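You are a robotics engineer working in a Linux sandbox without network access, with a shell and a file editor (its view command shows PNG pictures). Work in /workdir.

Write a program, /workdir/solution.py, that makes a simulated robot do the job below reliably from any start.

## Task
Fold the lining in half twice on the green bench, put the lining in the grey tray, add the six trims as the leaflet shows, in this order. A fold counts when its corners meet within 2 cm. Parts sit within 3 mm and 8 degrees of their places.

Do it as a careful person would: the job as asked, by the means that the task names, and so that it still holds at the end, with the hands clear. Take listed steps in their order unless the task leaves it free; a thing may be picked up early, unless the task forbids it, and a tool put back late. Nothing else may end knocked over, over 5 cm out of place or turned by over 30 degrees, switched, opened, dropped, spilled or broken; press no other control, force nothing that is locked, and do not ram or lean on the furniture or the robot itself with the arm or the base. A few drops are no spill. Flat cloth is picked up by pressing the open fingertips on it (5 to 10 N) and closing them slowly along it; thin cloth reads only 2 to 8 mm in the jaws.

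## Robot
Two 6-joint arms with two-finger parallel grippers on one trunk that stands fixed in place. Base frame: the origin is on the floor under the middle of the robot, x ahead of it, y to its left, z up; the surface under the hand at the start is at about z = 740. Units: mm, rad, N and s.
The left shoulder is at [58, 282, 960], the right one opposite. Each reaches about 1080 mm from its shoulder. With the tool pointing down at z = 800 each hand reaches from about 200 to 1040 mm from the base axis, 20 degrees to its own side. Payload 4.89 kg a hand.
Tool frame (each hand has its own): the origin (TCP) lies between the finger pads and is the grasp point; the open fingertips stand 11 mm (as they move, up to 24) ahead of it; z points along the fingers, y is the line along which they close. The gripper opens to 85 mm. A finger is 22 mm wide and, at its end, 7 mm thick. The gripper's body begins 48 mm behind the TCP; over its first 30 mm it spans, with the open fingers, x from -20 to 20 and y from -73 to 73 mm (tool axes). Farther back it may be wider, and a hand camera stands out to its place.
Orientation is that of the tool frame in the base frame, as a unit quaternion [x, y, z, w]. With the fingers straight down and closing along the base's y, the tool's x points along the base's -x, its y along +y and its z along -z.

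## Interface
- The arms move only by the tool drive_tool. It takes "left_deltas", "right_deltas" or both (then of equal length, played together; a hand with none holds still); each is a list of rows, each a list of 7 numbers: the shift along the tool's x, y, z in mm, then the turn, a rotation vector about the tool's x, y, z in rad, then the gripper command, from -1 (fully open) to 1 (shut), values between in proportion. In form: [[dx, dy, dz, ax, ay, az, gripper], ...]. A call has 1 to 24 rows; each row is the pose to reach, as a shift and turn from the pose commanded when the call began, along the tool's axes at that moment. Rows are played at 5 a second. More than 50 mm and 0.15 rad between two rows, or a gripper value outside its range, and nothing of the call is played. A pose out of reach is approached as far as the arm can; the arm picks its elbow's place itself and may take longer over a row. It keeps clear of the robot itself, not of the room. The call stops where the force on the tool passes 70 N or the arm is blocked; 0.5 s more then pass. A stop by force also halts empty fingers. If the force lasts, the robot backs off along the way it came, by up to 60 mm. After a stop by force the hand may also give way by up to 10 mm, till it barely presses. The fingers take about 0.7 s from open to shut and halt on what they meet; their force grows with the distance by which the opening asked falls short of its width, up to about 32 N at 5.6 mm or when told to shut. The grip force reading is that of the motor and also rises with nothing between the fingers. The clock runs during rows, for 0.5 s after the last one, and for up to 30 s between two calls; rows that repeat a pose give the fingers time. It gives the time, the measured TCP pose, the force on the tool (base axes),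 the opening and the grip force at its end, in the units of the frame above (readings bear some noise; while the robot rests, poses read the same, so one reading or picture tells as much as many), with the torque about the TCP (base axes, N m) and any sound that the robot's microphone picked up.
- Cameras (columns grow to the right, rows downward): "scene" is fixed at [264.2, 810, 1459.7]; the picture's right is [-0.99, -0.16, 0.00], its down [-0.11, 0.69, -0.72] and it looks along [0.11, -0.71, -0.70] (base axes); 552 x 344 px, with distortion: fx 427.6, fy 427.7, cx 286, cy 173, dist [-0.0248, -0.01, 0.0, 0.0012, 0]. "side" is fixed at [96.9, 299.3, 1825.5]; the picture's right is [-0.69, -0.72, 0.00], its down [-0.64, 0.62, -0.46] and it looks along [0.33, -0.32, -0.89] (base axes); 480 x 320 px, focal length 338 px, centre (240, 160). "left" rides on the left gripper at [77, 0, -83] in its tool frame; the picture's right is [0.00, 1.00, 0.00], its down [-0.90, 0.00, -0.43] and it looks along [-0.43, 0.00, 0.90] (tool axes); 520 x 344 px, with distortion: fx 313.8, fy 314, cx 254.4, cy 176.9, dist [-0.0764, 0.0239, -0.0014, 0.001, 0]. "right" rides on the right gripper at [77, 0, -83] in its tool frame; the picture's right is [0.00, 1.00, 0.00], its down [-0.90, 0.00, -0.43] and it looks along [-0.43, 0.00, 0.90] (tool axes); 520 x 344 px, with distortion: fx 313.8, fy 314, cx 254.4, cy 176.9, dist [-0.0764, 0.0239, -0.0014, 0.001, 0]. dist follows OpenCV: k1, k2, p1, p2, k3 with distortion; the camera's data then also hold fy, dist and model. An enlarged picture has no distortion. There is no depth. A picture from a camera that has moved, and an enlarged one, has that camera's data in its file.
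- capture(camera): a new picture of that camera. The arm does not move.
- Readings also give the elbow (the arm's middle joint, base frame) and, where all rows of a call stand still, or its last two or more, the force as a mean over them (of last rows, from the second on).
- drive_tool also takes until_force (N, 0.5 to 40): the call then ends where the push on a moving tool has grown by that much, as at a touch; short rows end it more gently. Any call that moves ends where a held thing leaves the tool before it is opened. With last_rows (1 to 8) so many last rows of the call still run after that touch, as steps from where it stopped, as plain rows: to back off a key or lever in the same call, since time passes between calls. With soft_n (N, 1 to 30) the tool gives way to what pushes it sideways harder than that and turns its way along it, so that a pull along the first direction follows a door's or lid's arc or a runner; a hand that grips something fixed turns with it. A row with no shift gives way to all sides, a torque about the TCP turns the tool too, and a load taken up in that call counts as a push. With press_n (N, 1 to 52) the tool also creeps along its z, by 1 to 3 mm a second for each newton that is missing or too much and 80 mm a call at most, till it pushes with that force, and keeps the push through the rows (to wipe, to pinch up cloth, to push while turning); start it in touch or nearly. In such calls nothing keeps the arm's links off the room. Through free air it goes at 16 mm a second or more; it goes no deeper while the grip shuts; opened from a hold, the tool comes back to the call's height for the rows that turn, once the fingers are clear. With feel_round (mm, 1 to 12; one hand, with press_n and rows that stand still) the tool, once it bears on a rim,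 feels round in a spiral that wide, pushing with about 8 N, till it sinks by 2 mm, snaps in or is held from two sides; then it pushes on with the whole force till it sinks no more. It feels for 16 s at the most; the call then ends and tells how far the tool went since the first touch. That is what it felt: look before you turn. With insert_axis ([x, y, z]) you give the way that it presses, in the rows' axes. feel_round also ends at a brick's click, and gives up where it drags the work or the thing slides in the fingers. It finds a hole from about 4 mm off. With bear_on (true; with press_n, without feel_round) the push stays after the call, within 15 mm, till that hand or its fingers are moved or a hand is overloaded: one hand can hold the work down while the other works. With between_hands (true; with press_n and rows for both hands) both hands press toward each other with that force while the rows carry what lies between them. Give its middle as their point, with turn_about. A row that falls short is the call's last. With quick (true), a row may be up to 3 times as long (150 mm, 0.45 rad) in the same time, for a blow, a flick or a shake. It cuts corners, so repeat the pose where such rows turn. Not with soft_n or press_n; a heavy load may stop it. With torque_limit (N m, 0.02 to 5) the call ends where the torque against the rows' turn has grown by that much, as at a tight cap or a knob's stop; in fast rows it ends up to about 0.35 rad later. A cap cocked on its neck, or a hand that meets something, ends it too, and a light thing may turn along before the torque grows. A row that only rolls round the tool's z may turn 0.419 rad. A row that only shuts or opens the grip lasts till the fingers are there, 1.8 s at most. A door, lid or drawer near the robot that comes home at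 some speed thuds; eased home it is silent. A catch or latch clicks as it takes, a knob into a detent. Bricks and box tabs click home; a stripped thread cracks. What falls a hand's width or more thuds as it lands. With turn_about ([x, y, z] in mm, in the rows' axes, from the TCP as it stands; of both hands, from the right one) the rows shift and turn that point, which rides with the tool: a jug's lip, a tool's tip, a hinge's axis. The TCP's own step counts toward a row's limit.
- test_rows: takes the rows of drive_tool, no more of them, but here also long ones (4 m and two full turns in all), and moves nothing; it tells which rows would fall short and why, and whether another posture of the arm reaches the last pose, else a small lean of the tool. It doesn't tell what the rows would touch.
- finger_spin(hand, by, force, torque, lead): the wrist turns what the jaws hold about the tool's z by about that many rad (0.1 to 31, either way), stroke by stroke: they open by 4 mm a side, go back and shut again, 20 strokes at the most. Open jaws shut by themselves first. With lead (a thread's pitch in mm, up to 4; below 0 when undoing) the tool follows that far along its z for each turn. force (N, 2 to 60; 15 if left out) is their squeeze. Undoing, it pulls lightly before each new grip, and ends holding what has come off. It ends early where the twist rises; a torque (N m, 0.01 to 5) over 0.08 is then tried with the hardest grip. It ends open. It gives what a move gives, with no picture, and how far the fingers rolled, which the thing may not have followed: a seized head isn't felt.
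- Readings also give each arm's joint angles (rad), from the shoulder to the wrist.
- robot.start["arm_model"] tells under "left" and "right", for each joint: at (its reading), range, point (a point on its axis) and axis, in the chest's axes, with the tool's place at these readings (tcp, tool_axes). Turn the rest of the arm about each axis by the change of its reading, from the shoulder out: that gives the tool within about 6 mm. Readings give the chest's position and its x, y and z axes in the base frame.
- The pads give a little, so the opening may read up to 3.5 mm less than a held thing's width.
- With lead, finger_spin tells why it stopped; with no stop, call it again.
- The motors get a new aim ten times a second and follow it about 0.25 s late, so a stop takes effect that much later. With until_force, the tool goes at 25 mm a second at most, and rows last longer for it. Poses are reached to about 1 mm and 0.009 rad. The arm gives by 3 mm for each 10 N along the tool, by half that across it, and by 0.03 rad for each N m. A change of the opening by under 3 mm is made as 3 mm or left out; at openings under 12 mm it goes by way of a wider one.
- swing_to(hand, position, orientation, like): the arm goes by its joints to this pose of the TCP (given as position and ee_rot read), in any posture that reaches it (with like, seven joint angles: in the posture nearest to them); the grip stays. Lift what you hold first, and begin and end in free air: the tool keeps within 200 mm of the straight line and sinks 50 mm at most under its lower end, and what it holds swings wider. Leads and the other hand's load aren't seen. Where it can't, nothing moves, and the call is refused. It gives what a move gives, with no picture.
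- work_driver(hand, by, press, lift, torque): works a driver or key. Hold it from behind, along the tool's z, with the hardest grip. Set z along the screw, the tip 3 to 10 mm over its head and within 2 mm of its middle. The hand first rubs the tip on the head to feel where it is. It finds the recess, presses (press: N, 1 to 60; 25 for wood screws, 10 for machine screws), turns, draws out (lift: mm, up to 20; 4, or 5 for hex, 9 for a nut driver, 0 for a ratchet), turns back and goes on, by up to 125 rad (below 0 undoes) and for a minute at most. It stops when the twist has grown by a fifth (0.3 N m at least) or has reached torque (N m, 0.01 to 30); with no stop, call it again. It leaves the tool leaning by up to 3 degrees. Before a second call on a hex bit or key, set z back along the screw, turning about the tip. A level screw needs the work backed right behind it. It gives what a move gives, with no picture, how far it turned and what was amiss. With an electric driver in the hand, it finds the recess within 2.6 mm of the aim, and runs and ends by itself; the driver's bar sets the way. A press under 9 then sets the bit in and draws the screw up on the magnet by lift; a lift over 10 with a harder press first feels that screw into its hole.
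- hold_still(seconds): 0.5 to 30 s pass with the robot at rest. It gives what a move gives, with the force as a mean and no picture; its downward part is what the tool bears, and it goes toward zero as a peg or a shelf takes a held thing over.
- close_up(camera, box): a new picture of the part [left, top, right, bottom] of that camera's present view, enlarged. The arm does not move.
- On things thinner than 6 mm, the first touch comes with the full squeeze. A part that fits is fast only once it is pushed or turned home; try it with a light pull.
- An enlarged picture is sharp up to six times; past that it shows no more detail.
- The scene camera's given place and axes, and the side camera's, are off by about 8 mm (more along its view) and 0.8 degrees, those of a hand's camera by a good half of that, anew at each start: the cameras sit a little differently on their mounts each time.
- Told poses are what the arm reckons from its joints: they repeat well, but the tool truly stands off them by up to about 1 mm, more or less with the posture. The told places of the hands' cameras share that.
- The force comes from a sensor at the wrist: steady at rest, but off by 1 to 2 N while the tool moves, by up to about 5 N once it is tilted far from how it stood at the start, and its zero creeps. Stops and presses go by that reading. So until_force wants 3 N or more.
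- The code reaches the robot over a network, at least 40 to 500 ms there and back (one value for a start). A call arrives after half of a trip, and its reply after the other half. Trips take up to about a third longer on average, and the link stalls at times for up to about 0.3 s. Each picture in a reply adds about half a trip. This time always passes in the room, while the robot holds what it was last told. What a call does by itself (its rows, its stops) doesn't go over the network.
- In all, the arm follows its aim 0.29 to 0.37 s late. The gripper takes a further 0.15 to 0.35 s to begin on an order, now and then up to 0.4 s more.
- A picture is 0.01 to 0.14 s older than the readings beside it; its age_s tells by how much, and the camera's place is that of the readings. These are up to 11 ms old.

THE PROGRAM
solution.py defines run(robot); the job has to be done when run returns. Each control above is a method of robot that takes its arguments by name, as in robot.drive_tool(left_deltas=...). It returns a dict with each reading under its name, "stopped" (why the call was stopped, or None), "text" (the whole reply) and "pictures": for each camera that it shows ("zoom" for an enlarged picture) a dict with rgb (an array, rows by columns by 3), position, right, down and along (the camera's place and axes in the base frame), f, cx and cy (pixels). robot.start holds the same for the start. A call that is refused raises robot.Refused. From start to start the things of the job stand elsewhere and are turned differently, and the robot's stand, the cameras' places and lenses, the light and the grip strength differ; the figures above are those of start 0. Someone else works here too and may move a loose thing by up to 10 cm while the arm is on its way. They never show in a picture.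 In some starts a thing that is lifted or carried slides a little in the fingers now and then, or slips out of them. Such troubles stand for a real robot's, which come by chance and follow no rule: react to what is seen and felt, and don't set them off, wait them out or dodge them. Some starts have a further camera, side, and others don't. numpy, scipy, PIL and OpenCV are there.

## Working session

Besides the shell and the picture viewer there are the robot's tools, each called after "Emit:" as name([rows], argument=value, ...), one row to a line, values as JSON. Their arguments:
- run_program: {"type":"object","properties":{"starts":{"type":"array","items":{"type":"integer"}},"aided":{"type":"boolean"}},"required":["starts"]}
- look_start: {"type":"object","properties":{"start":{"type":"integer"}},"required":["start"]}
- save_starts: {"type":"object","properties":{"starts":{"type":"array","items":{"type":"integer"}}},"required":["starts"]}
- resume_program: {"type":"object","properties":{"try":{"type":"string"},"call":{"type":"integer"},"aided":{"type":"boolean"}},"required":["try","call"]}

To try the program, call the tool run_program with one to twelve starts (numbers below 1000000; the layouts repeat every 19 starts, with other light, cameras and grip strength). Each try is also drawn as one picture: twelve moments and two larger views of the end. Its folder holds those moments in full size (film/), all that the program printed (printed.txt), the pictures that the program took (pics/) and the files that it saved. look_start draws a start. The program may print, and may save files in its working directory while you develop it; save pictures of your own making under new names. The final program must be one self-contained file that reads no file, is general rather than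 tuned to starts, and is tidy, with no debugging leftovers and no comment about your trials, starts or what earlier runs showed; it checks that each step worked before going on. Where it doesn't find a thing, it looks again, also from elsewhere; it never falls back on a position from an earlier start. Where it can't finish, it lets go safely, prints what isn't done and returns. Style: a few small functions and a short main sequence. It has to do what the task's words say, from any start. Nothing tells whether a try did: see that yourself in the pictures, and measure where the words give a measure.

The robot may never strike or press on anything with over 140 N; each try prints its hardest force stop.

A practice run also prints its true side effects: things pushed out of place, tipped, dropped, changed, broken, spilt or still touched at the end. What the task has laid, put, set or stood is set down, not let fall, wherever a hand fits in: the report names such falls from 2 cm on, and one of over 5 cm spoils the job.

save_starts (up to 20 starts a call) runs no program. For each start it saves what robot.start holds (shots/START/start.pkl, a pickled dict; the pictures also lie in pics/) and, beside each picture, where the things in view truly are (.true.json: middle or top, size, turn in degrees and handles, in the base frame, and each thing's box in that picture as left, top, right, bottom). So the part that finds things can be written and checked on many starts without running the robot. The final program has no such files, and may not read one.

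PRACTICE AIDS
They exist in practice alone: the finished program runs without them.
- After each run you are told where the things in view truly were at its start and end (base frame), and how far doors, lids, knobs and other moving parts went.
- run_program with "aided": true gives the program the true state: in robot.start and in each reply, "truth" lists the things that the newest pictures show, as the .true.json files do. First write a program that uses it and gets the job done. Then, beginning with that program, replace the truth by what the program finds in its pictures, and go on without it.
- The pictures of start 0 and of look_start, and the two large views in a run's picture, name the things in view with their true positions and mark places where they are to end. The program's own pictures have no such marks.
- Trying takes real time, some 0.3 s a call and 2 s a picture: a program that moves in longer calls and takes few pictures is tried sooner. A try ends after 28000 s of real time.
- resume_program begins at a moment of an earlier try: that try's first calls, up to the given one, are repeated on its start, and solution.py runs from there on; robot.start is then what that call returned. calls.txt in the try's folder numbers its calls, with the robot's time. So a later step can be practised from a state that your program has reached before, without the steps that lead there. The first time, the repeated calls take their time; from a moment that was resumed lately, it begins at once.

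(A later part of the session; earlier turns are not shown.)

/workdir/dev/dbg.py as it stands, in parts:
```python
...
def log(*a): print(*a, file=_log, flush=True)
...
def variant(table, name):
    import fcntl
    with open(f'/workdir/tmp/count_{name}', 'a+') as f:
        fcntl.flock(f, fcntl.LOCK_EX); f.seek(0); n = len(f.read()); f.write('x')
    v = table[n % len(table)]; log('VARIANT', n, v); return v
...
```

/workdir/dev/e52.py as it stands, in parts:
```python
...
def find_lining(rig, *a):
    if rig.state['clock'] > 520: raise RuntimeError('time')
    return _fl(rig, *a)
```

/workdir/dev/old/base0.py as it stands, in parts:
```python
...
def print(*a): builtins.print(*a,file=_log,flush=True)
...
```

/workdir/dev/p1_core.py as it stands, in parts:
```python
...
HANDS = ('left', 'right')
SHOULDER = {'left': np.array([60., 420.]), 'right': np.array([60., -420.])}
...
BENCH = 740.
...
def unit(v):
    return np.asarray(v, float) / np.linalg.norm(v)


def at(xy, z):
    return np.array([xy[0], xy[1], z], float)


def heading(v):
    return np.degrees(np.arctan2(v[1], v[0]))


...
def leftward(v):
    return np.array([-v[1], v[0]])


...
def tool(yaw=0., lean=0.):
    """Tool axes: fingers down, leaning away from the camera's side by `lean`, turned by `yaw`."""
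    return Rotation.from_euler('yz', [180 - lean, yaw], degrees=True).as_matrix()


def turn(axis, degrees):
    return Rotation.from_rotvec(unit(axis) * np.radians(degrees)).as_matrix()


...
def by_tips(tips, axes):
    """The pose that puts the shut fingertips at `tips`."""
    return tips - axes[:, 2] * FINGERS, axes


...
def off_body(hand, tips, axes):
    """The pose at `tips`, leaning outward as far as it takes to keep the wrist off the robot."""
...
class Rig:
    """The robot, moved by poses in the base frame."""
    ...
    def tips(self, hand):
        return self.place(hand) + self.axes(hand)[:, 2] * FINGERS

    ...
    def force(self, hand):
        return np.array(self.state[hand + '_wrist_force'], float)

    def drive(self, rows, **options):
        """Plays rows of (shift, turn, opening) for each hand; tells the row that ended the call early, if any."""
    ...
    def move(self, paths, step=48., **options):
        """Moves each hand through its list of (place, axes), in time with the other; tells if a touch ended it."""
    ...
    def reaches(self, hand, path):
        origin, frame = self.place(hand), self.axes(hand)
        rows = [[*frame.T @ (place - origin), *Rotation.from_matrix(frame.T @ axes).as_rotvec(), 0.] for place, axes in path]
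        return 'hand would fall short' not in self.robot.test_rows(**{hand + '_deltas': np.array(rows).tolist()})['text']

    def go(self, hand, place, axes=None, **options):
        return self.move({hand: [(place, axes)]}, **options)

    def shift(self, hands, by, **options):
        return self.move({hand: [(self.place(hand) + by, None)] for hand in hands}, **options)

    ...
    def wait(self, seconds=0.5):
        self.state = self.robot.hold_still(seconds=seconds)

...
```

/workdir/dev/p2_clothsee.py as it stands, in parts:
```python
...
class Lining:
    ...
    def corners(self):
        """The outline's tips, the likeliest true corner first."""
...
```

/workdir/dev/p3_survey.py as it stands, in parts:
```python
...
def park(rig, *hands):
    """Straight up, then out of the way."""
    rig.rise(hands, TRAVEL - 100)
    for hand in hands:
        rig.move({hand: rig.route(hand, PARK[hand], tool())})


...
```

```bash
cd /workdir; cat > dev/e53.py <<'EOF'
def run(robot):
    v = variant([dict(c=c, F=F) for c in ((317, -346), (361, -203)) for F in (7, 4)], 'e53')
    rig = Rig(robot); park(rig, *HANDS)
    lining = find_lining(rig, np.array([407., -355.]))
    corner = min(lining.corners(), key=lambda c: np.linalg.norm(c.place - v['c']))
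    xy = corner.place + 28 * unit(sum(corner.edges)); out = unit(xy - SHOULDER['right']); log(xy, np.linalg.norm(xy - SHOULDER['right']))
    side = at(leftward(out), 0); y0 = heading(out)
    for name, axis, lean, opening, yaw in [('none', side, 0, 0, 0), ('in', side, 20, 0, 0), ('in', side, 35, 0, 0), ('tan+', at(out, 0), 25, 0, 0), ('tan-', at(out, 0), -25, 0, 0),
                                    ('none', side, 0, 20, 0), ('in', side, 10, 20, 0), ('in', side, 20, 20, 0), ('in', side, 20, 0, 90), ('in', side, 20, 20, 90), ('none', side, 0, 0, 0)]:
        axes = turn(axis, lean) @ tool(y0 + yaw)
        try:
            rig.opening['right'] = opening
            pose = off_body('right', at(xy, BENCH), axes)[1]
            if not rig.reaches('right', [by_tips(at(xy, BENCH + 20), pose)]): log('unreach', name, lean); continue
            rig.move({'right': [by_tips(at(xy, BENCH + h), pose) for h in (120, 40)]}); rig.wait(); zero = rig.force('right')
            rig.go('right', *by_tips(at(xy, BENCH + 10), pose), step=10)
            F = []
            try:
                rig.drive({'right': [[0] * 6 + [opening]] * 12}, press_n=v['F']); F.append(rig.force('right')[2] - zero[2])
                for _ in range(6):
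                    rig.drive({'right': [[0] * 6 + [opening]]}); F.append(rig.force('right')[2] - zero[2])
            except Failed: F.append(99)
            log('TEST', name, lean, 'op', opening, 'yaw', yaw, 'true lean', round(np.degrees(np.arccos(-pose[2, 2]))), np.array(F), 'z', rig.tips('right')[2].round(1))
            rig.shift(['right'], 100 * Z)
        except Failed as e: log('FAILED', name, lean, e); rig.shift(['right'], 100 * Z)
EOF
dev/mk e53
```

```text
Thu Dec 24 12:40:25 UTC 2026
checked 1510 lines DUPLICATES set()
```

Emit:
run_program(starts=[0,19,38,57], aided=true)

```text
start 0: the program ran to its end; ended at 168 s after 137 calls; force stops 0; side effects: none; picture: runs/063_start0/film.png
truly, at the start (base frame, mm): lining middle [407.0, -355.0, 753.0], its own corners [[380.0, -401.0, 741.0], [317.0, -346.0, 741.0], [361.0, -203.0, 741.0], [522.0, -417.0, 741.0]], 38% lying open; green bench top [620.0, 125.0, 740.0], turned 90.0 degrees; grey tray top [360.0, 170.0, 746.0], turned -90.0 degrees; small webbing roll middle [540.0, 433.0, 761.0], turned -9.0 degrees; small thread cone middle [466.0, 446.0, 788.0], turned -84.0 degrees; zip tape roll middle [418.0, 368.0, 764.0], turned -84.0 degrees; wound bobbin middle [406.0, 421.0, 755.0], turned 35.0 degrees; wound bobbin middle [357.0, 361.0, 755.0], turned -50.0 degrees; strap buckle middle [247.0, 392.0, 755.0], turned 75.0 degrees; tray leaflet middle [690.0, -10.0, 873.0], turned -90.0 degrees; grey tray middle [420.0, 170.0, 774.0], turned -90.0 degrees; trims board middle [400.0, 401.0, 747.0], turned -84.0 degrees; roll of pouch cloth middle [854.0, -400.0, 782.0], turned -180.0 degrees
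truly, at the end (base frame, mm): lining middle [404.0, -358.0, 752.0], its own corners [[375.0, -403.0, 741.0], [315.0, -360.0, 741.0], [361.0, -202.0, 741.0], [522.0, -417.0, 741.0]], 40% lying open; green bench top [620.0, 125.0, 740.0], turned 90.0 degrees; grey tray top [360.0, 170.0, 746.0], turned -90.0 degrees; small webbing roll middle [540.0, 433.0, 761.0], turned -9.0 degrees; small thread cone middle [466.0, 446.0, 788.0], turned -84.0 degrees; zip tape roll middle [418.0, 368.0, 764.0], turned -84.0 degrees; wound bobbin middle [406.0, 421.0, 755.0], turned 35.0 degrees; wound bobbin middle [357.0, 361.0, 755.0], turned -50.0 degrees; strap buckle middle [247.0, 392.0, 755.0], turned 75.0 degrees; trims board middle [400.0, 401.0, 747.0], turned -84.0 degrees; grey tray middle [420.0, 170.0, 774.0], turned -90.0 degrees

start 19: the program ran to its end; ended at 180 s after 137 calls; force stops 0; side effects: none; picture: runs/063_start19/film.png
truly, at the start (base frame, mm): lining middle [407.0, -355.0, 753.0], its own corners [[380.0, -401.0, 741.0], [317.0, -346.0, 741.0], [362.0, -203.0, 741.0], [522.0, -416.0, 741.0]], 38% lying open; green bench top [620.0, 125.0, 740.0], turned 90.0 degrees; grey tray top [360.0, 170.0, 746.0], turned -90.0 degrees; small webbing roll middle [540.0, 433.0, 761.0], turned -9.0 degrees; small thread cone middle [465.0, 446.0, 788.0], turned -84.0 degrees; zip tape roll middle [418.0, 368.0, 764.0], turned -84.0 degrees; wound bobbin middle [406.0, 421.0, 755.0], turned 35.0 degrees; wound bobbin middle [357.0, 361.0, 755.0], turned -50.0 degrees; strap buckle middle [247.0, 392.0, 755.0], turned 75.0 degrees; tray leaflet middle [690.0, -10.0, 873.0], turned -90.0 degrees; trims board middle [399.0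, 401.0, 747.0], turned -84.0 degrees; grey tray middle [420.0, 170.0, 774.0], turned -90.0 degrees; roll of pouch cloth middle [854.0, -400.0, 782.0], turned -180.0 degrees
truly, at the end (base frame, mm): lining middle [403.0, -358.0, 752.0], its own corners [[376.0, -403.0, 741.0], [314.0, -356.0, 741.0], [363.0, -199.0, 741.0], [522.0, -416.0, 741.0]], 41% lying open; green bench top [620.0, 125.0, 740.0], turned 90.0 degrees; grey tray top [360.0, 170.0, 746.0], turned -90.0 degrees; small webbing roll middle [540.0, 433.0, 761.0], turned -9.0 degrees; small thread cone middle [465.0, 446.0, 788.0], turned -84.0 degrees; zip tape roll middle [418.0, 368.0, 764.0], turned -84.0 degrees; wound bobbin middle [406.0, 421.0, 755.0], turned 35.0 degrees; wound bobbin middle [357.0, 361.0, 755.0], turned -50.0 degrees; strap buckle middle [247.0, 392.0, 755.0], turned 75.0 degrees; trims board middle [399.0, 401.0, 747.0], turned -84.0 degrees; grey tray middle [420.0, 170.0, 774.0], turned -90.0 degrees

start 38: the program ran to its end; ended at 173 s after 136 calls; force stops 1, the hardest at 70 N; side effects: none; picture: runs/063_start38/film.png
truly, at the start (base frame, mm): lining middle [407.0, -355.0, 753.0], its own corners [[380.0, -401.0, 741.0], [317.0, -346.0, 741.0], [361.0, -203.0, 741.0], [522.0, -417.0, 741.0]], 38% lying open; green bench top [620.0, 125.0, 740.0], turned 90.0 degrees; grey tray top [360.0, 170.0, 746.0], turned -90.0 degrees; small webbing roll middle [540.0, 433.0, 761.0], turned -9.0 degrees; small thread cone middle [466.0, 446.0, 788.0], turned -84.0 degrees; zip tape roll middle [418.0, 368.0, 764.0], turned -84.0 degrees; wound bobbin middle [406.0, 421.0, 755.0], turned 35.0 degrees; wound bobbin middle [357.0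, 361.0, 755.0], turned -50.0 degrees; strap buckle middle [247.0, 392.0, 755.0], turned 75.0 degrees; grey tray middle [420.0, 170.0, 774.0], turned -90.0 degrees; tray leaflet middle [690.0, -10.0, 873.0], turned -90.0 degrees; trims board middle [400.0, 401.0, 747.0], turned -84.0 degrees
truly, at the end (base frame, mm): lining middle [406.0, -355.0, 753.0], its own corners [[380.0, -401.0, 741.0], [317.0, -346.0, 741.0], [348.0, -209.0, 741.0], [525.0, -410.0, 741.0]], 38% lying open; green bench top [620.0, 125.0, 740.0], turned 90.0 degrees; grey tray top [360.0, 170.0, 746.0], turned -90.0 degrees; small webbing roll middle [540.0, 433.0, 761.0], turned -9.0 degrees; small thread cone middle [466.0, 446.0, 788.0], turned -84.0 degrees; zip tape roll middle [418.0, 368.0, 764.0], turned -84.0 degrees; wound bobbin middle [406.0, 421.0, 755.0], turned 35.0 degrees; wound bobbin middle [357.0, 361.0, 755.0], turned -50.0 degrees; strap buckle middle [247.0, 392.0, 755.0], turned 75.0 degrees; trims board middle [400.0, 401.0, 747.0], turned -84.0 degrees; tray leaflet middle [690.0, -10.0, 873.0], turned -90.0 degrees; grey tray middle [420.0, 170.0, 774.0], turned -90.0 degrees

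start 57: the program ran to its end; ended at 172 s after 134 calls; force stops 1, the hardest at 70 N; side effects: none; picture: runs/063_start57/film.png
truly, at the start (base frame, mm): lining middle [407.0, -355.0, 753.0], its own corners [[380.0, -401.0, 741.0], [317.0, -346.0, 741.0], [361.0, -203.0, 741.0], [522.0, -417.0, 741.0]], 38% lying open; green bench top [620.0, 125.0, 740.0], turned 90.0 degrees; grey tray top [360.0, 170.0, 746.0], turned -90.0 degrees; small webbing roll middle [540.0, 433.0, 761.0], turned -9.0 degrees; small thread cone middle [466.0, 446.0, 788.0], turned -84.0 degrees; zip tape roll middle [418.0, 368.0, 764.0], turned -84.0 degrees; wound bobbin middle [406.0, 421.0, 755.0], turned 35.0 degrees; wound bobbin middle [357.0, 361.0, 755.0], turned -50.0 degrees; strap buckle middle [247.0, 392.0, 755.0], turned 75.0 degrees; grey tray middle [420.0, 170.0, 774.0], turned -90.0 degrees; tray leaflet middle [690.0, -10.0, 873.0], turned -90.0 degrees; trims board middle [400.0, 401.0, 747.0], turned -84.0 degrees; roll of pouch cloth middle [854.0, -400.0, 782.0], turned -180.0 degrees
truly, at the end (base frame, mm): lining middle [407.0, -355.0, 753.0], its own corners [[380.0, -401.0, 741.0], [317.0, -346.0, 741.0], [355.0, -204.0, 741.0], [523.0, -414.0, 741.0]], 39% lying open; green bench top [620.0, 125.0, 740.0], turned 90.0 degrees; grey tray top [360.0, 170.0, 746.0], turned -90.0 degrees; small webbing roll middle [540.0, 433.0, 761.0], turned -9.0 degrees; small thread cone middle [466.0, 446.0, 788.0], turned -84.0 degrees; zip tape roll middle [418.0, 368.0, 764.0], turned -84.0 degrees; wound bobbin middle [406.0, 421.0, 755.0], turned 35.0 degrees; wound bobbin middle [357.0, 361.0, 755.0], turned -50.0 degrees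; strap buckle middle [247.0, 392.0, 755.0], turned 75.0 degrees; trims board middle [400.0, 401.0, 747.0], turned -84.0 degrees; tray leaflet middle [690.0, -10.0, 873.0], turned -90.0 degrees; grey tray middle [420.0, 170.0, 774.0], turned -90.0 degrees
```

```bash
cd /workdir; for d in runs/063_*; do grep -v '!call' $d/log.txt | cut -c1-200; done
```

```text
VARIANT 1 {'c': (317, -346), 'F': 4}
[ 341.8 -365.6] 287.0046112931934
TEST none 0 op 0 yaw 0 true lean 1 [4.  3.8 3.3 3.8 3.7 3.5 3.6] z 742.5
TEST in 20 op 0 yaw 0 true lean 20 [6.9 6.3 6.6 6.4 6.4 6.5 6.1] z 745.6
TEST in 35 op 0 yaw 0 true lean 35 [3.6 3.6 3.8 3.8 3.8 3.7 3.6] z 748.2
TEST tan+ 25 op 0 yaw 0 true lean 25 [4.8 5.  4.6 4.5 4.8 4.7 4.7] z 744.0
TEST tan- -25 op 0 yaw 0 true lean 25 [3.  3.4 3.6 3.6 3.5 3.3 3.4] z 744.1
TEST none 0 op 20 yaw 0 true lean 1 [2.9 2.7 3.1 3.2 3.  2.9 2.8] z 744.8
TEST in 10 op 20 yaw 0 true lean 10 [3.  2.8 2.8 3.  2.9 2.9 3. ] z 745.6
TEST in 20 op 20 yaw 0 true lean 20 [3.2 3.3 3.2 3.3 3.2 3.  3.1] z 747.5
TEST in 20 op 0 yaw 90 true lean 20 [3.8 3.5 3.9 3.9 3.8 3.6 3.7] z 743.9
TEST in 20 op 20 yaw 90 true lean 20 [3.4 4.  3.6 3.7 3.6 3.5 3.5] z 747.7
TEST none 0 op 0 yaw 0 true lean 1 [2.9 3.1 3.1 3.2 3.2 3.1 3.2] z 743.0
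VARIANT 0 {'c': (317, -346), 'F': 7}
[ 339.5 -362.6] 285.331462023514
TEST none 0 op 0 yaw 0 true lean 2 [16.1  4.5  2.6  8.2 10.5  2.8  4.3] z 742.6
TEST in 20 op 0 yaw 0 true lean 20 [6.8 6.4 6.4 7.2 7.6 7.  7.5] z 745.6
TEST in 35 op 0 yaw 0 true lean 35 [6.2 6.  6.2 6.1 6.3 6.  5.9] z 748.6
TEST tan+ 25 op 0 yaw 0 true lean 25 [7.2 6.6 6.6 6.4 6.6 6.4 6.4] z 744.0
TEST tan- -25 op 0 yaw 0 true lean 25 [5.7 8.8 5.4 6.6 7.5 7.4 6.5] z 744.1
TEST none 0 op 20 yaw 0 true lean 2 [ 8.9 15.5  5.   4.3 12.5 10.7  5.9] z 743.1
TEST in 10 op 20 yaw 0 true lean 10 [7.2 7.2 7.6 7.4 7.2 7.2 7.4] z 744.7
TEST in 20 op 20 yaw 0 true lean 20 [6.4 6.2 6.3 6.3 6.3 6.3 6.3] z 746.6
TEST in 20 op 0 yaw 90 true lean 20 [6.2 6.3 6.3 6.6 6.4 6.1 6.4] z 743.9
TEST in 20 op 20 yaw 90 true lean 20 [6.3 6.3 6.1 6.1 6.3 6.2 6.1] z 747.2
TEST none 0 op 0 yaw 0 true lean 2 [10.5  3.7  5.8  8.5  3.6  8.2  7.4] z 742.7
VARIANT 2 {'c': (361, -203), 'F': 7}
[ 385.5 -225.6] 379.1073185588596
TEST none 0 op 0 yaw 0 true lean 0 [ 0.4  1.2  0.8 40.5 19.5 99. ] z 741.9
TEST in 20 op 0 yaw 0 true lean 20 [9.1 9.1 9.1 9.1 9.  9.2 9. ] z 744.1
TEST in 35 op 0 yaw 0 true lean 35 [9.5 9.8 9.4 9.7 9.5 9.3 9.8] z 747.2
TEST tan+ 25 op 0 yaw 0 true lean 25 [-2.5  0.8  0.4 14.9  1.3  0.7  1.3] z 743.6
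TEST tan- -25 op 0 yaw 0 true lean 25 [ 2.6  3.5 14.2  1.4  7.6 15.7  1.8] z 743.2
TEST none 0 op 20 yaw 0 true lean 0 [ 0.7 -2.5  8.2 19.5 34.  31.  12.9] z 741.8
TEST in 10 op 20 yaw 0 true lean 10 [10.1 14.6 49.4 61.6 41.3 12.4 52.2] z 742.9
TEST in 20 op 20 yaw 0 true lean 20 [9.6 8.7 8.8 9.  8.7 8.8 8.8] z 745.1
TEST in 20 op 0 yaw 90 true lean 20 [5.9 5.6 5.7 5.7 5.7 5.7 5.6] z 742.5
TEST in 20 op 20 yaw 90 true lean 20 [4.5 4.4 4.2 4.2 4.6 4.4 4.3] z 742.8
TEST none 0 op 0 yaw 0 true lean 0 [ 0.4 16.6  0.8  1.4  0.1  0.8 -6.7] z 741.6
VARIANT 3 {'c': (361, -203), 'F': 4}
[ 382.  -229.9] 373.92930293809366
TEST none 0 op 0 yaw 0 true lean 0 [  0.2   0.1   1.2   2.5 -17.8  57.8  -0.3] z 741.5
TEST in 20 op 0 yaw 0 true lean 20 [-0.1 -0.1 -0.2 -0.2  0.   0.1 -0.3] z 745.4
TEST in 35 op 0 yaw 0 true lean 35 [3.1 2.6 2.8 2.7 2.5 2.5 2.7] z 747.0
TEST tan+ 25 op 0 yaw 0 true lean 25 [-0.1  0.7 -1.   1.   9.   9.9 12.6] z 742.5
TEST tan- -25 op 0 yaw 0 true lean 25 [-0.1  0.1  0.  -0.1  0.4  0.   0.1] z 747.0
TEST none 0 op 20 yaw 0 true lean 0 [ 1.   0.1 -0.9 99. ] z 741.7
TEST in 10 op 20 yaw 0 true lean 10 [-0.1  6.3  7.8  6.6  5.4  5.7  5.5] z 742.8
TEST in 20 op 20 yaw 0 true lean 20 [ 0.   0.   0.3  0.   0.2  0.2 -0.1] z 745.6
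TEST in 20 op 0 yaw 90 true lean 20 [-0.2 -0.1 -0.3 -0.3 -0.3 -0.3  0. ] z 744.5
TEST in 20 op 20 yaw 90 true lean 20 [2.6 2.6 2.6 2.7 2.6 2.6 2.6] z 746.2
TEST none 0 op 0 yaw 0 true lean 0 [ 0.5  0.6  2.   0.5  2.5 -0.3 26.3] z 740.9
```

```bash
cd /workdir; grep -hE 'VARIANT|REL|RESULT|NOTE (held|down|corner|tail)' runs/061_start{458,461,464,466}/log.txt | sed -E 's/ F\[[^]]*\] g[0-9./]+//g' | cut -c1-210
```

```text
VARIANT 2 {'sF': 2.5, 'sop': 20, 'over': 4, 'sweep': ((20, 10), (55, 7))}
RESULT flat [[384, -569, 741], [312, -274, 741], [498, -240, 742], [681, -482, 741]] sides [309, 303, 189, 303] open 0.87 top 761.0 {}
RESULT strip True [[504, -325, 741], [491, -14, 741], [527, -24, 742], [509, -336, 741]] sides [12, 311, 37, 312] open 0.52 top 756.0 {}
  NOTE corner [497.2 -22.8 766.7] 0 38 [421.1 -81.1 877.7] TRUE [[504, -325, 741], [483, -20, 777], [516, -23, 760], [509, -335, 741]]
  NOTE corner [496.7 -22.3 766.7] 0 37 [421.2 -81.7 877.8] TRUE [[504, -324, 741], [482, -20, 777], [516, -22, 759], [509, -335, 741]]
  NOTE corner [496.8 -22.5 766.4] 1 36 [421.7 -81.1 879.4] TRUE [[504, -324, 741], [484, -20, 779], [514, -22, 759], [510, -334, 741]]
  NOTE held [array([-14.6,  -0.5, -27.7]), array([-43.5, -13. , -19.4])] l[481.6 -30.4 791.3] r[ 416.9 -104.8  892. ]
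  NOTE tail [ 507.4 -218.6] -0.3986569664813416 112.77799903257862 [30.  20.5] TRUE [[502, -210, 741], [509, -49, 951], [537, -55, 939], [508, -221, 741]]
  NOTE down [array([-26. , -16.6,  -1.5]), array([-15.6,  -0.2, -27.8])] l[ 479.2 -205.8  771.5] r[ 366.8 -192.7  777.4]
REL right off l[ 479.8 -205.5  772. ] [[-5, 3, -12], [-11, 4, 20], [15, 0, 5], [1, -6, -12]] at [ 507 -212  753] spread 36 top 775.0
REL left open l[ 479.8 -205.6  772.1] [[-4, 5, -10], [-11, 0, 17], [14, 0, 3], [0, -4, -10]] at [ 507 -214  751] spread 30 top 771.0
REL swept l[ 480.1 -248.4  771.2] [[-5, 7, 0], [-9, -4, 1], [14, 0, 0], [0, -2, 0]] at [ 508 -216  741] spread 24 top 771.0
REL RESULT packet L area 0.27 c[ 435.9 -145.8] size[172.  160.2] fill 0.944 rot 1  [[-5, 7, 0], [-9, -4, 1], [14, 0, 0], [0, -2, 0]] at [ 508 -216  741] spread 24 top 771.0
REL edge 0 r[ 496.7 -172.5  767.4] [[-5, 7, 0], [-10, -4, 2], [14, 0, 0], [0, -2, 0]] at [ 508 -216  741] spread 25 top 771.0
REL edge 1 r[ 495.3 -176.1  766.9] [[-5, 8, 0], [-9, -4, 1], [14, 0, 0], [0, -2, 0]] at [ 506 -220  741] spread 24 top 771.0
REL edge 2 r[ 493.2 -179.7  767. ] [[-5, 8, 0], [-10, -5, 1], [15, -1, 0], [0, -2, 0]] at [ 504 -224  741] spread 25 top 771.0
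REL edge 3 r[ 491.7 -183.2  766.9] [[-5, 7, 0], [-9, -4, 1], [15, 0, 0], [0, -2, 0]] at [ 502 -227  741] spread 25 top 771.0
REL edge 4 r[ 489.4 -187.4  766.9] [[-5, 7, 0], [-9, -4, 1], [14, 0, 0], [0, -2, 0]] at [ 500 -231  741] spread 24 top 771.0
REL edge 5 r[ 488.6 -190.7  766.6] [[-5, 7, 0], [-9, -4, 1], [14, -1, 0], [0, -2, 0]] at [ 499 -234  741] spread 24 top 771.0
RESULT CRASH    packet = find_lining(rig, middle); park(rig, 'right'); rel('RESULT smooth ' + _short(packet).split('[\'')[0])
VARIANT 4 {'sF': 4, 'sop': 0, 'over': 4, 'sweep': ((20, 10), (55, 7))}
RESULT flat [[266, -208, 741], [481, 15, 741], [641, -221, 747], [502, -417, 741]] sides [315, 309, 285, 240] open 0.85 top 776.0 {}
RESULT strip True [[505, -22, 741], [507, -9, 741], [529, -324, 741], [491, -336, 741]] sides [314, 13, 315, 39] open 0.53 top 757.0 {}
  NOTE corner [488.2 -17.1 771.6] 0 0 [420.  -83.  878.9] TRUE [[492, -23, 768], [490, -15, 773], [529, -323, 741], [491, -335, 741]]
  NOTE held [array([-33. ,   1.6, -14.4]), array([-30.5,  -4.9, -24.1])] l[474.6 -27.1 796.7] r[ 415.7 -106.8  891.5]
  NOTE tail [ 509.7 -197.3] 6.5954384502585475 107.36473177527057 [30.2 22.1] TRUE [[527, -50, 936], [525, -52, 945], [511, -198, 741], [473, -210, 741]]
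  NOTE down [array([  4.5, -24.7,  -0.9]), array([-32.2, -11.4,   3.6])] l[ 482.6 -188.2  772.7] r[ 370.9 -186.7  777.7]
REL right off l[ 483.9 -187.6  772.2] [[11, 7, 8], [9, 0, 14], [7, 5, -11], [-27, -12, -11]] at [ 503 -186  752] spread 48 top 781.0
REL left open l[ 483.9 -187.7  772.4] [[13, 8, 2], [8, -4, 12], [6, 7, -7], [-28, -10, -7]] at [ 504 -188  748] spread 47 top 781.0
REL swept l[ 485.6 -229.3  771. ] [[13, 9, 1], [9, -9, 0], [5, 9, 0], [-29, -9, 0]] at [ 505 -190  741] spread 46 top 781.0
RESULT CRASH  line 1496, in run
    packet = find_lining(rig, middle); rel('RESULT packet ' + _short(packet).split('[\'')[0])
VARIANT 9 {'sF': 7, 'sop': 0, 'over': 4, 'sweep': ((20, 13), (55, 10))}
RESULT flat [[506, -616, 741], [350, -371, 741], [639, -249, 741], [751, -540, 741]] sides [256, 290, 313, 311] open 0.97 top 760.0 {}
RESULT strip True [[506, -386, 742], [508, -74, 741], [514, -70, 741], [508, -385, 742]] sides [2, 312, 7, 315] open 0.51 top 753.0 {}
  NOTE corner [495.1 -74.9 767.6] 0 18 [ 421.  -130.9  878.4] TRUE [[506, -384, 742], [490, -76, 761], [506, -73, 776], [509, -384, 742]]
  NOTE corner [494.6 -74.8 767. ] 1 17 [ 420.5 -130.2  878.4] TRUE [[506, -384, 742], [489, -75, 761], [505, -72, 776], [509, -383, 742]]
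  NOTE held [array([-32. ,  -0.4, -17.1]), array([-29.2,  -8.2, -28.8])] l[479.6 -82.9 792.3] r[ 416.  -154.   890.8]
  NOTE tail [ 501.9 -211.2] 6.293878233902403 109.36227490016762 [30.3 20.5] TRUE [[500, -214, 742], [516, -49, 938], [514, -53, 951], [503, -213, 742]]
  NOTE down [array([-28.8, -22.6,  -3.4]), array([-22.1,   0.2, -30.1])] l[ 473.3 -202.6  773.8] r[ 362.2 -201.3  777.7]
REL right off l[ 475.2 -202.   773.7] [[-1, -4, -14], [4, 5, 7], [-4, 2, 20], [0, -3, -13]] at [ 502 -205  755] spread 35 top 776.0
REL left open l[ 475.3 -202.   773.2] [[-1, 0, -12], [4, 3, 6], [-4, -2, 17], [0, 0, -12]] at [ 502 -208  754] spread 30 top 772.0
REL swept l[ 477.3 -244.4  773.6] [[-2, 3, 0], [5, 4, 1], [-3, -11, 0], [0, 4, 0]] at [ 503 -212  741] spread 18 top 763.0
RESULT CRASH  line 1496, in run
    packet = find_lining(rig, middle); rel('RESULT packet ' + _short(packet).split('[\'')[0])
VARIANT 11 {'sF': 7, 'sop': 20, 'over': 4, 'sweep': ((20, 13), (55, 10))}
RESULT flat [[442, -497, 741], [377, -258, 741], [691, -271, 741], [667, -582, 741]] sides [240, 247, 314, 311] open 0.94 top 765.0 {}
RESULT strip True [[506, -383, 741], [506, -71, 741], [512, -66, 741], [510, -380, 742]] sides [5, 312, 7, 314] open 0.5 top 755.0 {}
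  NOTE corner [495.8 -71.1 768.7] 0 13 [ 420.2 -129.8  878.5] TRUE [[507, -381, 741], [491, -72, 764], [503, -68, 775], [510, -379, 742]]
  NOTE held [array([-31.2,   1.4, -18.9]), array([-27.6,  -7.2, -28.9])] l[480.2 -79.7 792.4] r[ 416.1 -153.2  891.1]
  NOTE tail [ 493.2 -207.4] 8.060279714412685 110.52309275418614 [29.5 21.7] TRUE [[490, -212, 741], [513, -51, 939], [511, -53, 949], [494, -208, 742]]
  NOTE down [array([-24.9, -18.7,   0.9]), array([-28.2, -15.8,   1.1])] l[ 467.  -198.4  774.3] r[ 352.  -201.2  777.8]
REL right off l[ 468.1 -197.8  774.6] [[-3, -2, -14], [5, 3, 9], [0, 0, 18], [0, 0, -13]] at [ 492 -196  755] spread 33 top 774.0
REL left open l[ 468.1 -197.8  773.3] [[-2, 0, -13], [4, 0, 10], [-1, -4, 15], [0, 4, -12]] at [ 492 -199  754] spread 28 top 769.0
REL swept l[ 470.7 -240.4  773.2] [[-3, 4, 0], [6, 0, 0], [0, -12, 0], [-1, 8, 0]] at [ 493 -203  741] spread 21 top 760.0
RESULT CRASH  line 1496, in run
    packet = find_lining(rig, middle); rel('RESULT packet ' + _short(packet).split('[\'')[0])
```

```bash
cd /workdir; ls runs/061_start457/*.png | tail -12; ls runs/061_start458/*.png | tail -12; python3 - <<'EOF'
import cv2,glob,numpy as np
ims=[]
for s in ('457','458'):
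    f=sorted(glob.glob(f'runs/061_start{s}/s*_r.png'))
    row=[cv2.resize(cv2.imread(x),(640,426)) for x in f[-9:-7]]
    print(f[-9:-7],cv2.imread(f[-9]).shape)
    ims.append(np.hstack(row))
cv2.imwrite('tmp/a.png',np.vstack(ims))
EOF
```

```text
runs/061_start457/s040_l.png
runs/061_start457/s041_l.png
runs/061_start457/s042_r.png
runs/061_start457/s043_r.png
runs/061_start457/s044_r.png
runs/061_start457/s045_r.png
runs/061_start457/s046_r.png
runs/061_start457/s047_r.png
runs/061_start457/s048_r.png
runs/061_start457/s049_r.png
runs/061_start457/s050_r.png
runs/061_start457/s051_r.png
runs/061_start458/s043_l.png
runs/061_start458/s044_l.png
runs/061_start458/s045_r.png
runs/061_start458/s046_r.png
runs/061_start458/s047_r.png
runs/061_start458/s048_r.png
runs/061_start458/s049_r.png
runs/061_start458/s050_r.png
runs/061_start458/s051_r.png
runs/061_start458/s052_r.png
runs/061_start458/s053_r.png
runs/061_start458/s054_r.png
['runs/061_start457/s043_r.png', 'runs/061_start457/s044_r.png'] (347, 520, 3)
['runs/061_start458/s046_r.png', 'runs/061_start458/s047_r.png'] (347, 520, 3)
```

View /workdir/tmp/a.png

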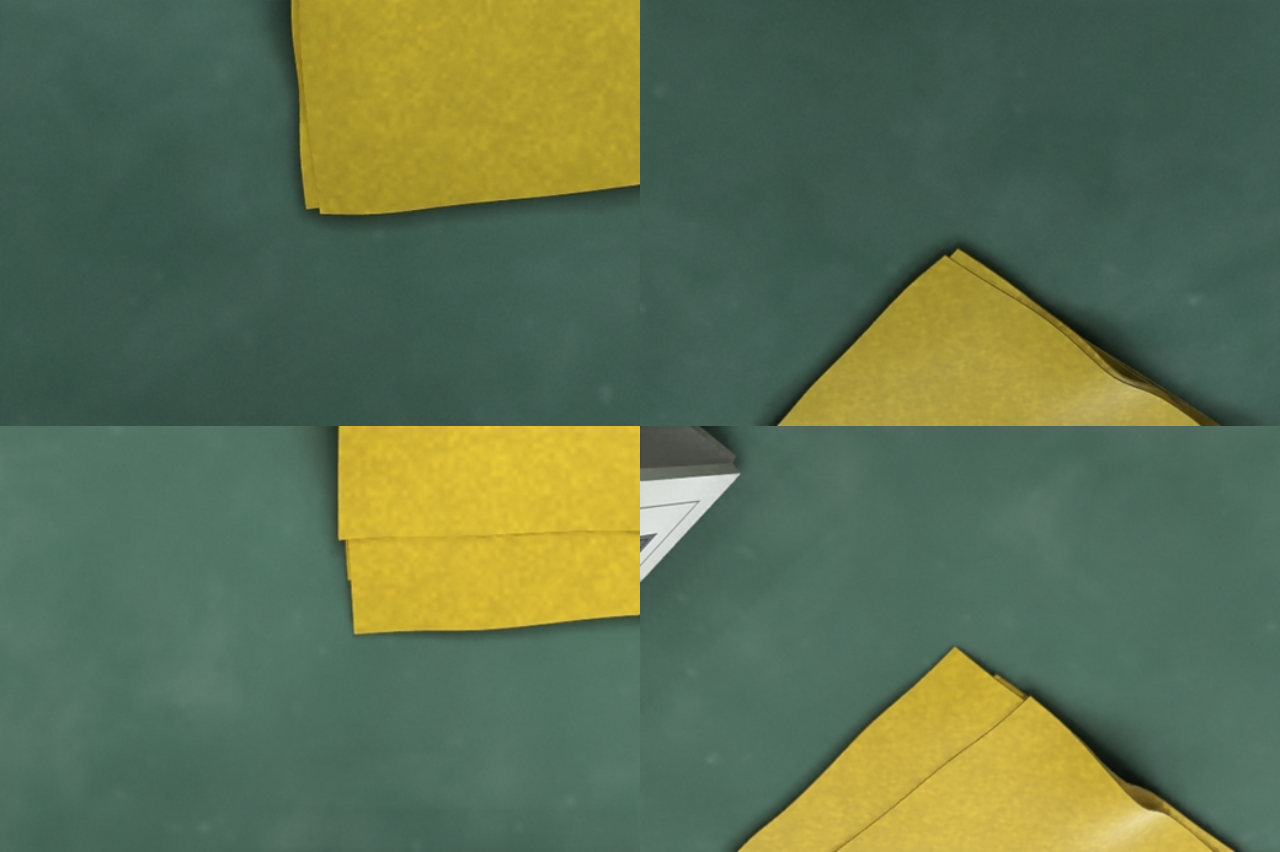

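```bash
cd /workdir; cat > tmp/t.py <<'EOF'
import re,glob,numpy as np,ast
np.set_printoptions(precision=0,suppress=True,linewidth=200)
for f in sorted(glob.glob('runs/05[57]_*/log.txt')+glob.glob('runs/061_*/log.txt')):
    L=open(f).read().split('\n'); out=[]; idx=None
    try:
        s=[l for l in L if l.startswith('RESULT strip')][-1]; c=np.array(ast.literal_eval(re.search(r'\[\[.*?\]\]',s).group(0)),float)
        k=np.argsort(-c[:,1])[:2]; r=np.argsort(c[:,1])[:2]
        cl=[l for l in L if 'NOTE corner' in l][-1]; c2=np.array(ast.literal_eval(re.search(r'TRUE (\[\[.*?\]\])',cl).group(1)),float)
        n=np.array([.84,-.05,.54]); e=np.array([.2,-.9,-.4]); dn=np.array([.51,.4,-.76])
        if (c2[k[0]]-c2[k[1]])@n<0: k=k[::-1]
        rr=[j for j in r if abs(j-k[0]) in (1,3)]; rb=[j for j in r if j not in rr]
        d=c2[k[0]]-c2[k[1]]
        h=[l for l in L if 'NOTE held' in l][-1]; hh=np.array([[float(x) for x in a.split(',')] for a in re.findall(r'array\(\[(.*?)\]\)',h)])
        hh=hh[np.argsort(hh[:,1])]
        pk=[l for l in L if 'RESULT packet' in l]
        print(f[5:17],'strip L',(c[k[0]]-c[k[1]])[:2],'R',(c[rr[0]]-c[rb[0]])[:2],'raised n,e,dn',np.array([d@n,d@e,d@dn]),'z',c2[k,2],'held',hh[0]-hh[1], end=' ')
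        if pk:
            m=re.findall(r'\[\[.*?\]\]',pk[-1]); p=np.array(ast.literal_eval(m[-1]),float); print('packet L2,L3,L1,L0',*[(p[j]-p[rb[0]])[:2] for j in (k[0],k[1],rr[0])],end='')
        print()
    except Exception as ex: print(f[5:17],'--',type(ex).__name__)
EOF
python3 tmp/t.py
```

```text
055_start380 strip L [-2.  2.] R [-3.  5.] raised n,e,dn [ 0. -4.  1.] z [780. 779.] held [ 2. -6.  4.] packet L2,L3,L1,L0 [6. 3.] [1. 1.] [-3.  4.]
055_start382 strip L [6. 6.] R [6. 2.] raised n,e,dn [19. -6. -2.] z [784. 770.] held [  3.  -5. -12.] packet L2,L3,L1,L0 [ 5. -7.] [12. 11.] [5. 4.]
055_start383 strip L [4. 3.] R [6. 2.] raised n,e,dn [14. -5. -2.] z [766. 755.] held [ 2. -3. -8.] packet L2,L3,L1,L0 [  3. -11.] [10.  3.] [4. 4.]
055_start384 strip L [5. 7.] R [1. 2.] raised n,e,dn [10. -8. -1.] z [783. 774.] held [  3.  -6. -10.] packet L2,L3,L1,L0 [  1. -12.] [ 6. -2.] [1. 2.]
055_start387 -- IndexError
055_start388 strip L [4. 7.] R [7. 1.] raised n,e,dn [15. -8. -1.] z [780. 768.] held [  2.  -1. -12.] packet L2,L3,L1,L0 [  0. -18.] [ 7. -4.] [5. 4.]
055_start389 strip L [ 6. -2.] R [ 2. -6.] raised n,e,dn [ 2.  1. -3.] z [753. 750.] held [ 3. -5. -1.] packet L2,L3,L1,L0 [-1. -8.] [ 5. -2.] [ 3. -3.]
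055_start390 strip L [3. 3.] R [3. 3.] raised n,e,dn [ 0. -6. -2.] z [780. 776.] held [ 2. -3. -7.] packet L2,L3,L1,L0 [ 2. -7.] [10.  5.] [2. 1.]
055_start392 -- IndexError
055_start393 strip L [-6. 10.] R [-2.  9.] raised n,e,dn [  0. -10.   1.] z [764. 761.] held [ 1. -1.  9.] packet L2,L3,L1,L0 [4. 2.] [0. 3.] [-4.  6.]
055_start395 strip L [5. 4.] R [5. 2.] raised n,e,dn [20. -6. -1.] z [765. 751.] held [  2.  -5. -10.] packet L2,L3,L1,L0 [10.  2.] [14. 16.] [5. 4.]
055_start397 strip L [2. 6.] R [3. 3.] raised n,e,dn [ 3. -6. -1.] z [757. 753.] held [ 2. -2. -9.] packet L2,L3,L1,L0 [-3. -6.] [2. 5.] [1. 5.]
057_start381 strip L [ 5. -4.] R [-6. -2.] raised n,e,dn [ 4.  4. -3.] z [746. 743.] held [ -4. -13.  -3.] packet L2,L3,L1,L0 [  1. -13.] [  5. -10.] [-2. -1.]
057_start384 strip L [4. 5.] R [8. 2.] raised n,e,dn [10. -6. -3.] z [776. 766.] held [ 3. -4. -9.] packet L2,L3,L1,L0 [ 17. -34.] [ 25. -28.] [7. 3.]
057_start385 strip L [-36.  16.] R [ 9. -2.] raised n,e,dn [  7. -30. -19.] z [772. 743.] held [ 24.  -1. -22.] packet L2,L3,L1,L0 [ -8. -23.] [13. -6.] [0. 9.]
057_start386 -- IndexError
057_start387 strip L [4. 4.] R [ 2. -1.] raised n,e,dn [ 1. -4. -3.] z [768. 764.] held [ 3. -5. -4.] packet L2,L3,L1,L0 [  1. -12.] [ 6. -2.] [2. 0.]
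057_start391 strip L [6. 3.] R [1. 2.] raised n,e,dn [33. -5. -1.] z [776. 756.] held [  2.  -7. -10.] packet L2,L3,L1,L0 [ 0. -8.] [7. 6.] [1. 2.]
057_start392 strip L [-6. -5.] R [-5. -4.] raised n,e,dn [1. 7. 3.] z [766. 770.] held [ 3. -4. -8.] packet L2,L3,L1,L0 [5. 0.] [ -1. -13.] [-4. -6.]
057_start394 strip L [-3.  3.] R [ 1. -2.] raised n,e,dn [ 1.  6. 21.] z [771. 788.] held [-22.  -1.   4.] packet L2,L3,L1,L0 [ -3. -17.] [-21. -20.] [ 2. -4.]
057_start395 strip L [7. 8.] R [8. 2.] raised n,e,dn [ 18. -13.   3.] z [759. 747.] held [ 2.  0. 17.] packet L2,L3,L1,L0 [ -3. -23.] [ 1. -6.] [6. 5.]
057_start396 -- IndexError
057_start397 -- IndexError
057_start398 strip L [ 3. -1.] R [ 6. -5.] raised n,e,dn [ 1.  1. -2.] z [769. 768.] held [ 1. -2.  1.] packet L2,L3,L1,L0 [ 8. -2.] [10.  0.] [6. 0.]
061_start456 -- IndexError
061_start457 strip L [4. 1.] R [ 5. -1.] raised n,e,dn [ 1. -0. -0.] z [771. 770.] held [ 1. -0. -0.] packet L2,L3,L1,L0 [ 8. -2.] [9. 1.] [4. 0.]
061_start458 strip L [ 36. -10.] R [  5. -11.] raised n,e,dn [14. 16. 30.] z [759. 779.] held [-29. -12.   8.] packet L2,L3,L1,L0 [19. -7.] [ -4. -11.] [ 5. -9.]
061_start459 -- IndexError
061_start460 -- IndexError
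061_start461 strip L [ 2. 13.] R [38. 12.] raised n,e,dn [  1. -10.  -2.] z [773. 768.] held [  2.  -6. -10.] 061_start461 -- IndexError
061_start462 -- IndexError
061_start463 -- IndexError
061_start464 strip L [6. 4.] R [2. 1.] raised n,e,dn [21. -6. -2.] z [776. 761.] held [  3.  -8. -12.] 061_start464 -- IndexError
061_start465 -- IndexError
061_start466 strip L [6. 5.] R [4. 3.] raised n,e,dn [16. -6. -1.] z [775. 764.] held [  4.  -9. -10.] 061_start466 -- IndexError
061_start467 -- IndexError
```

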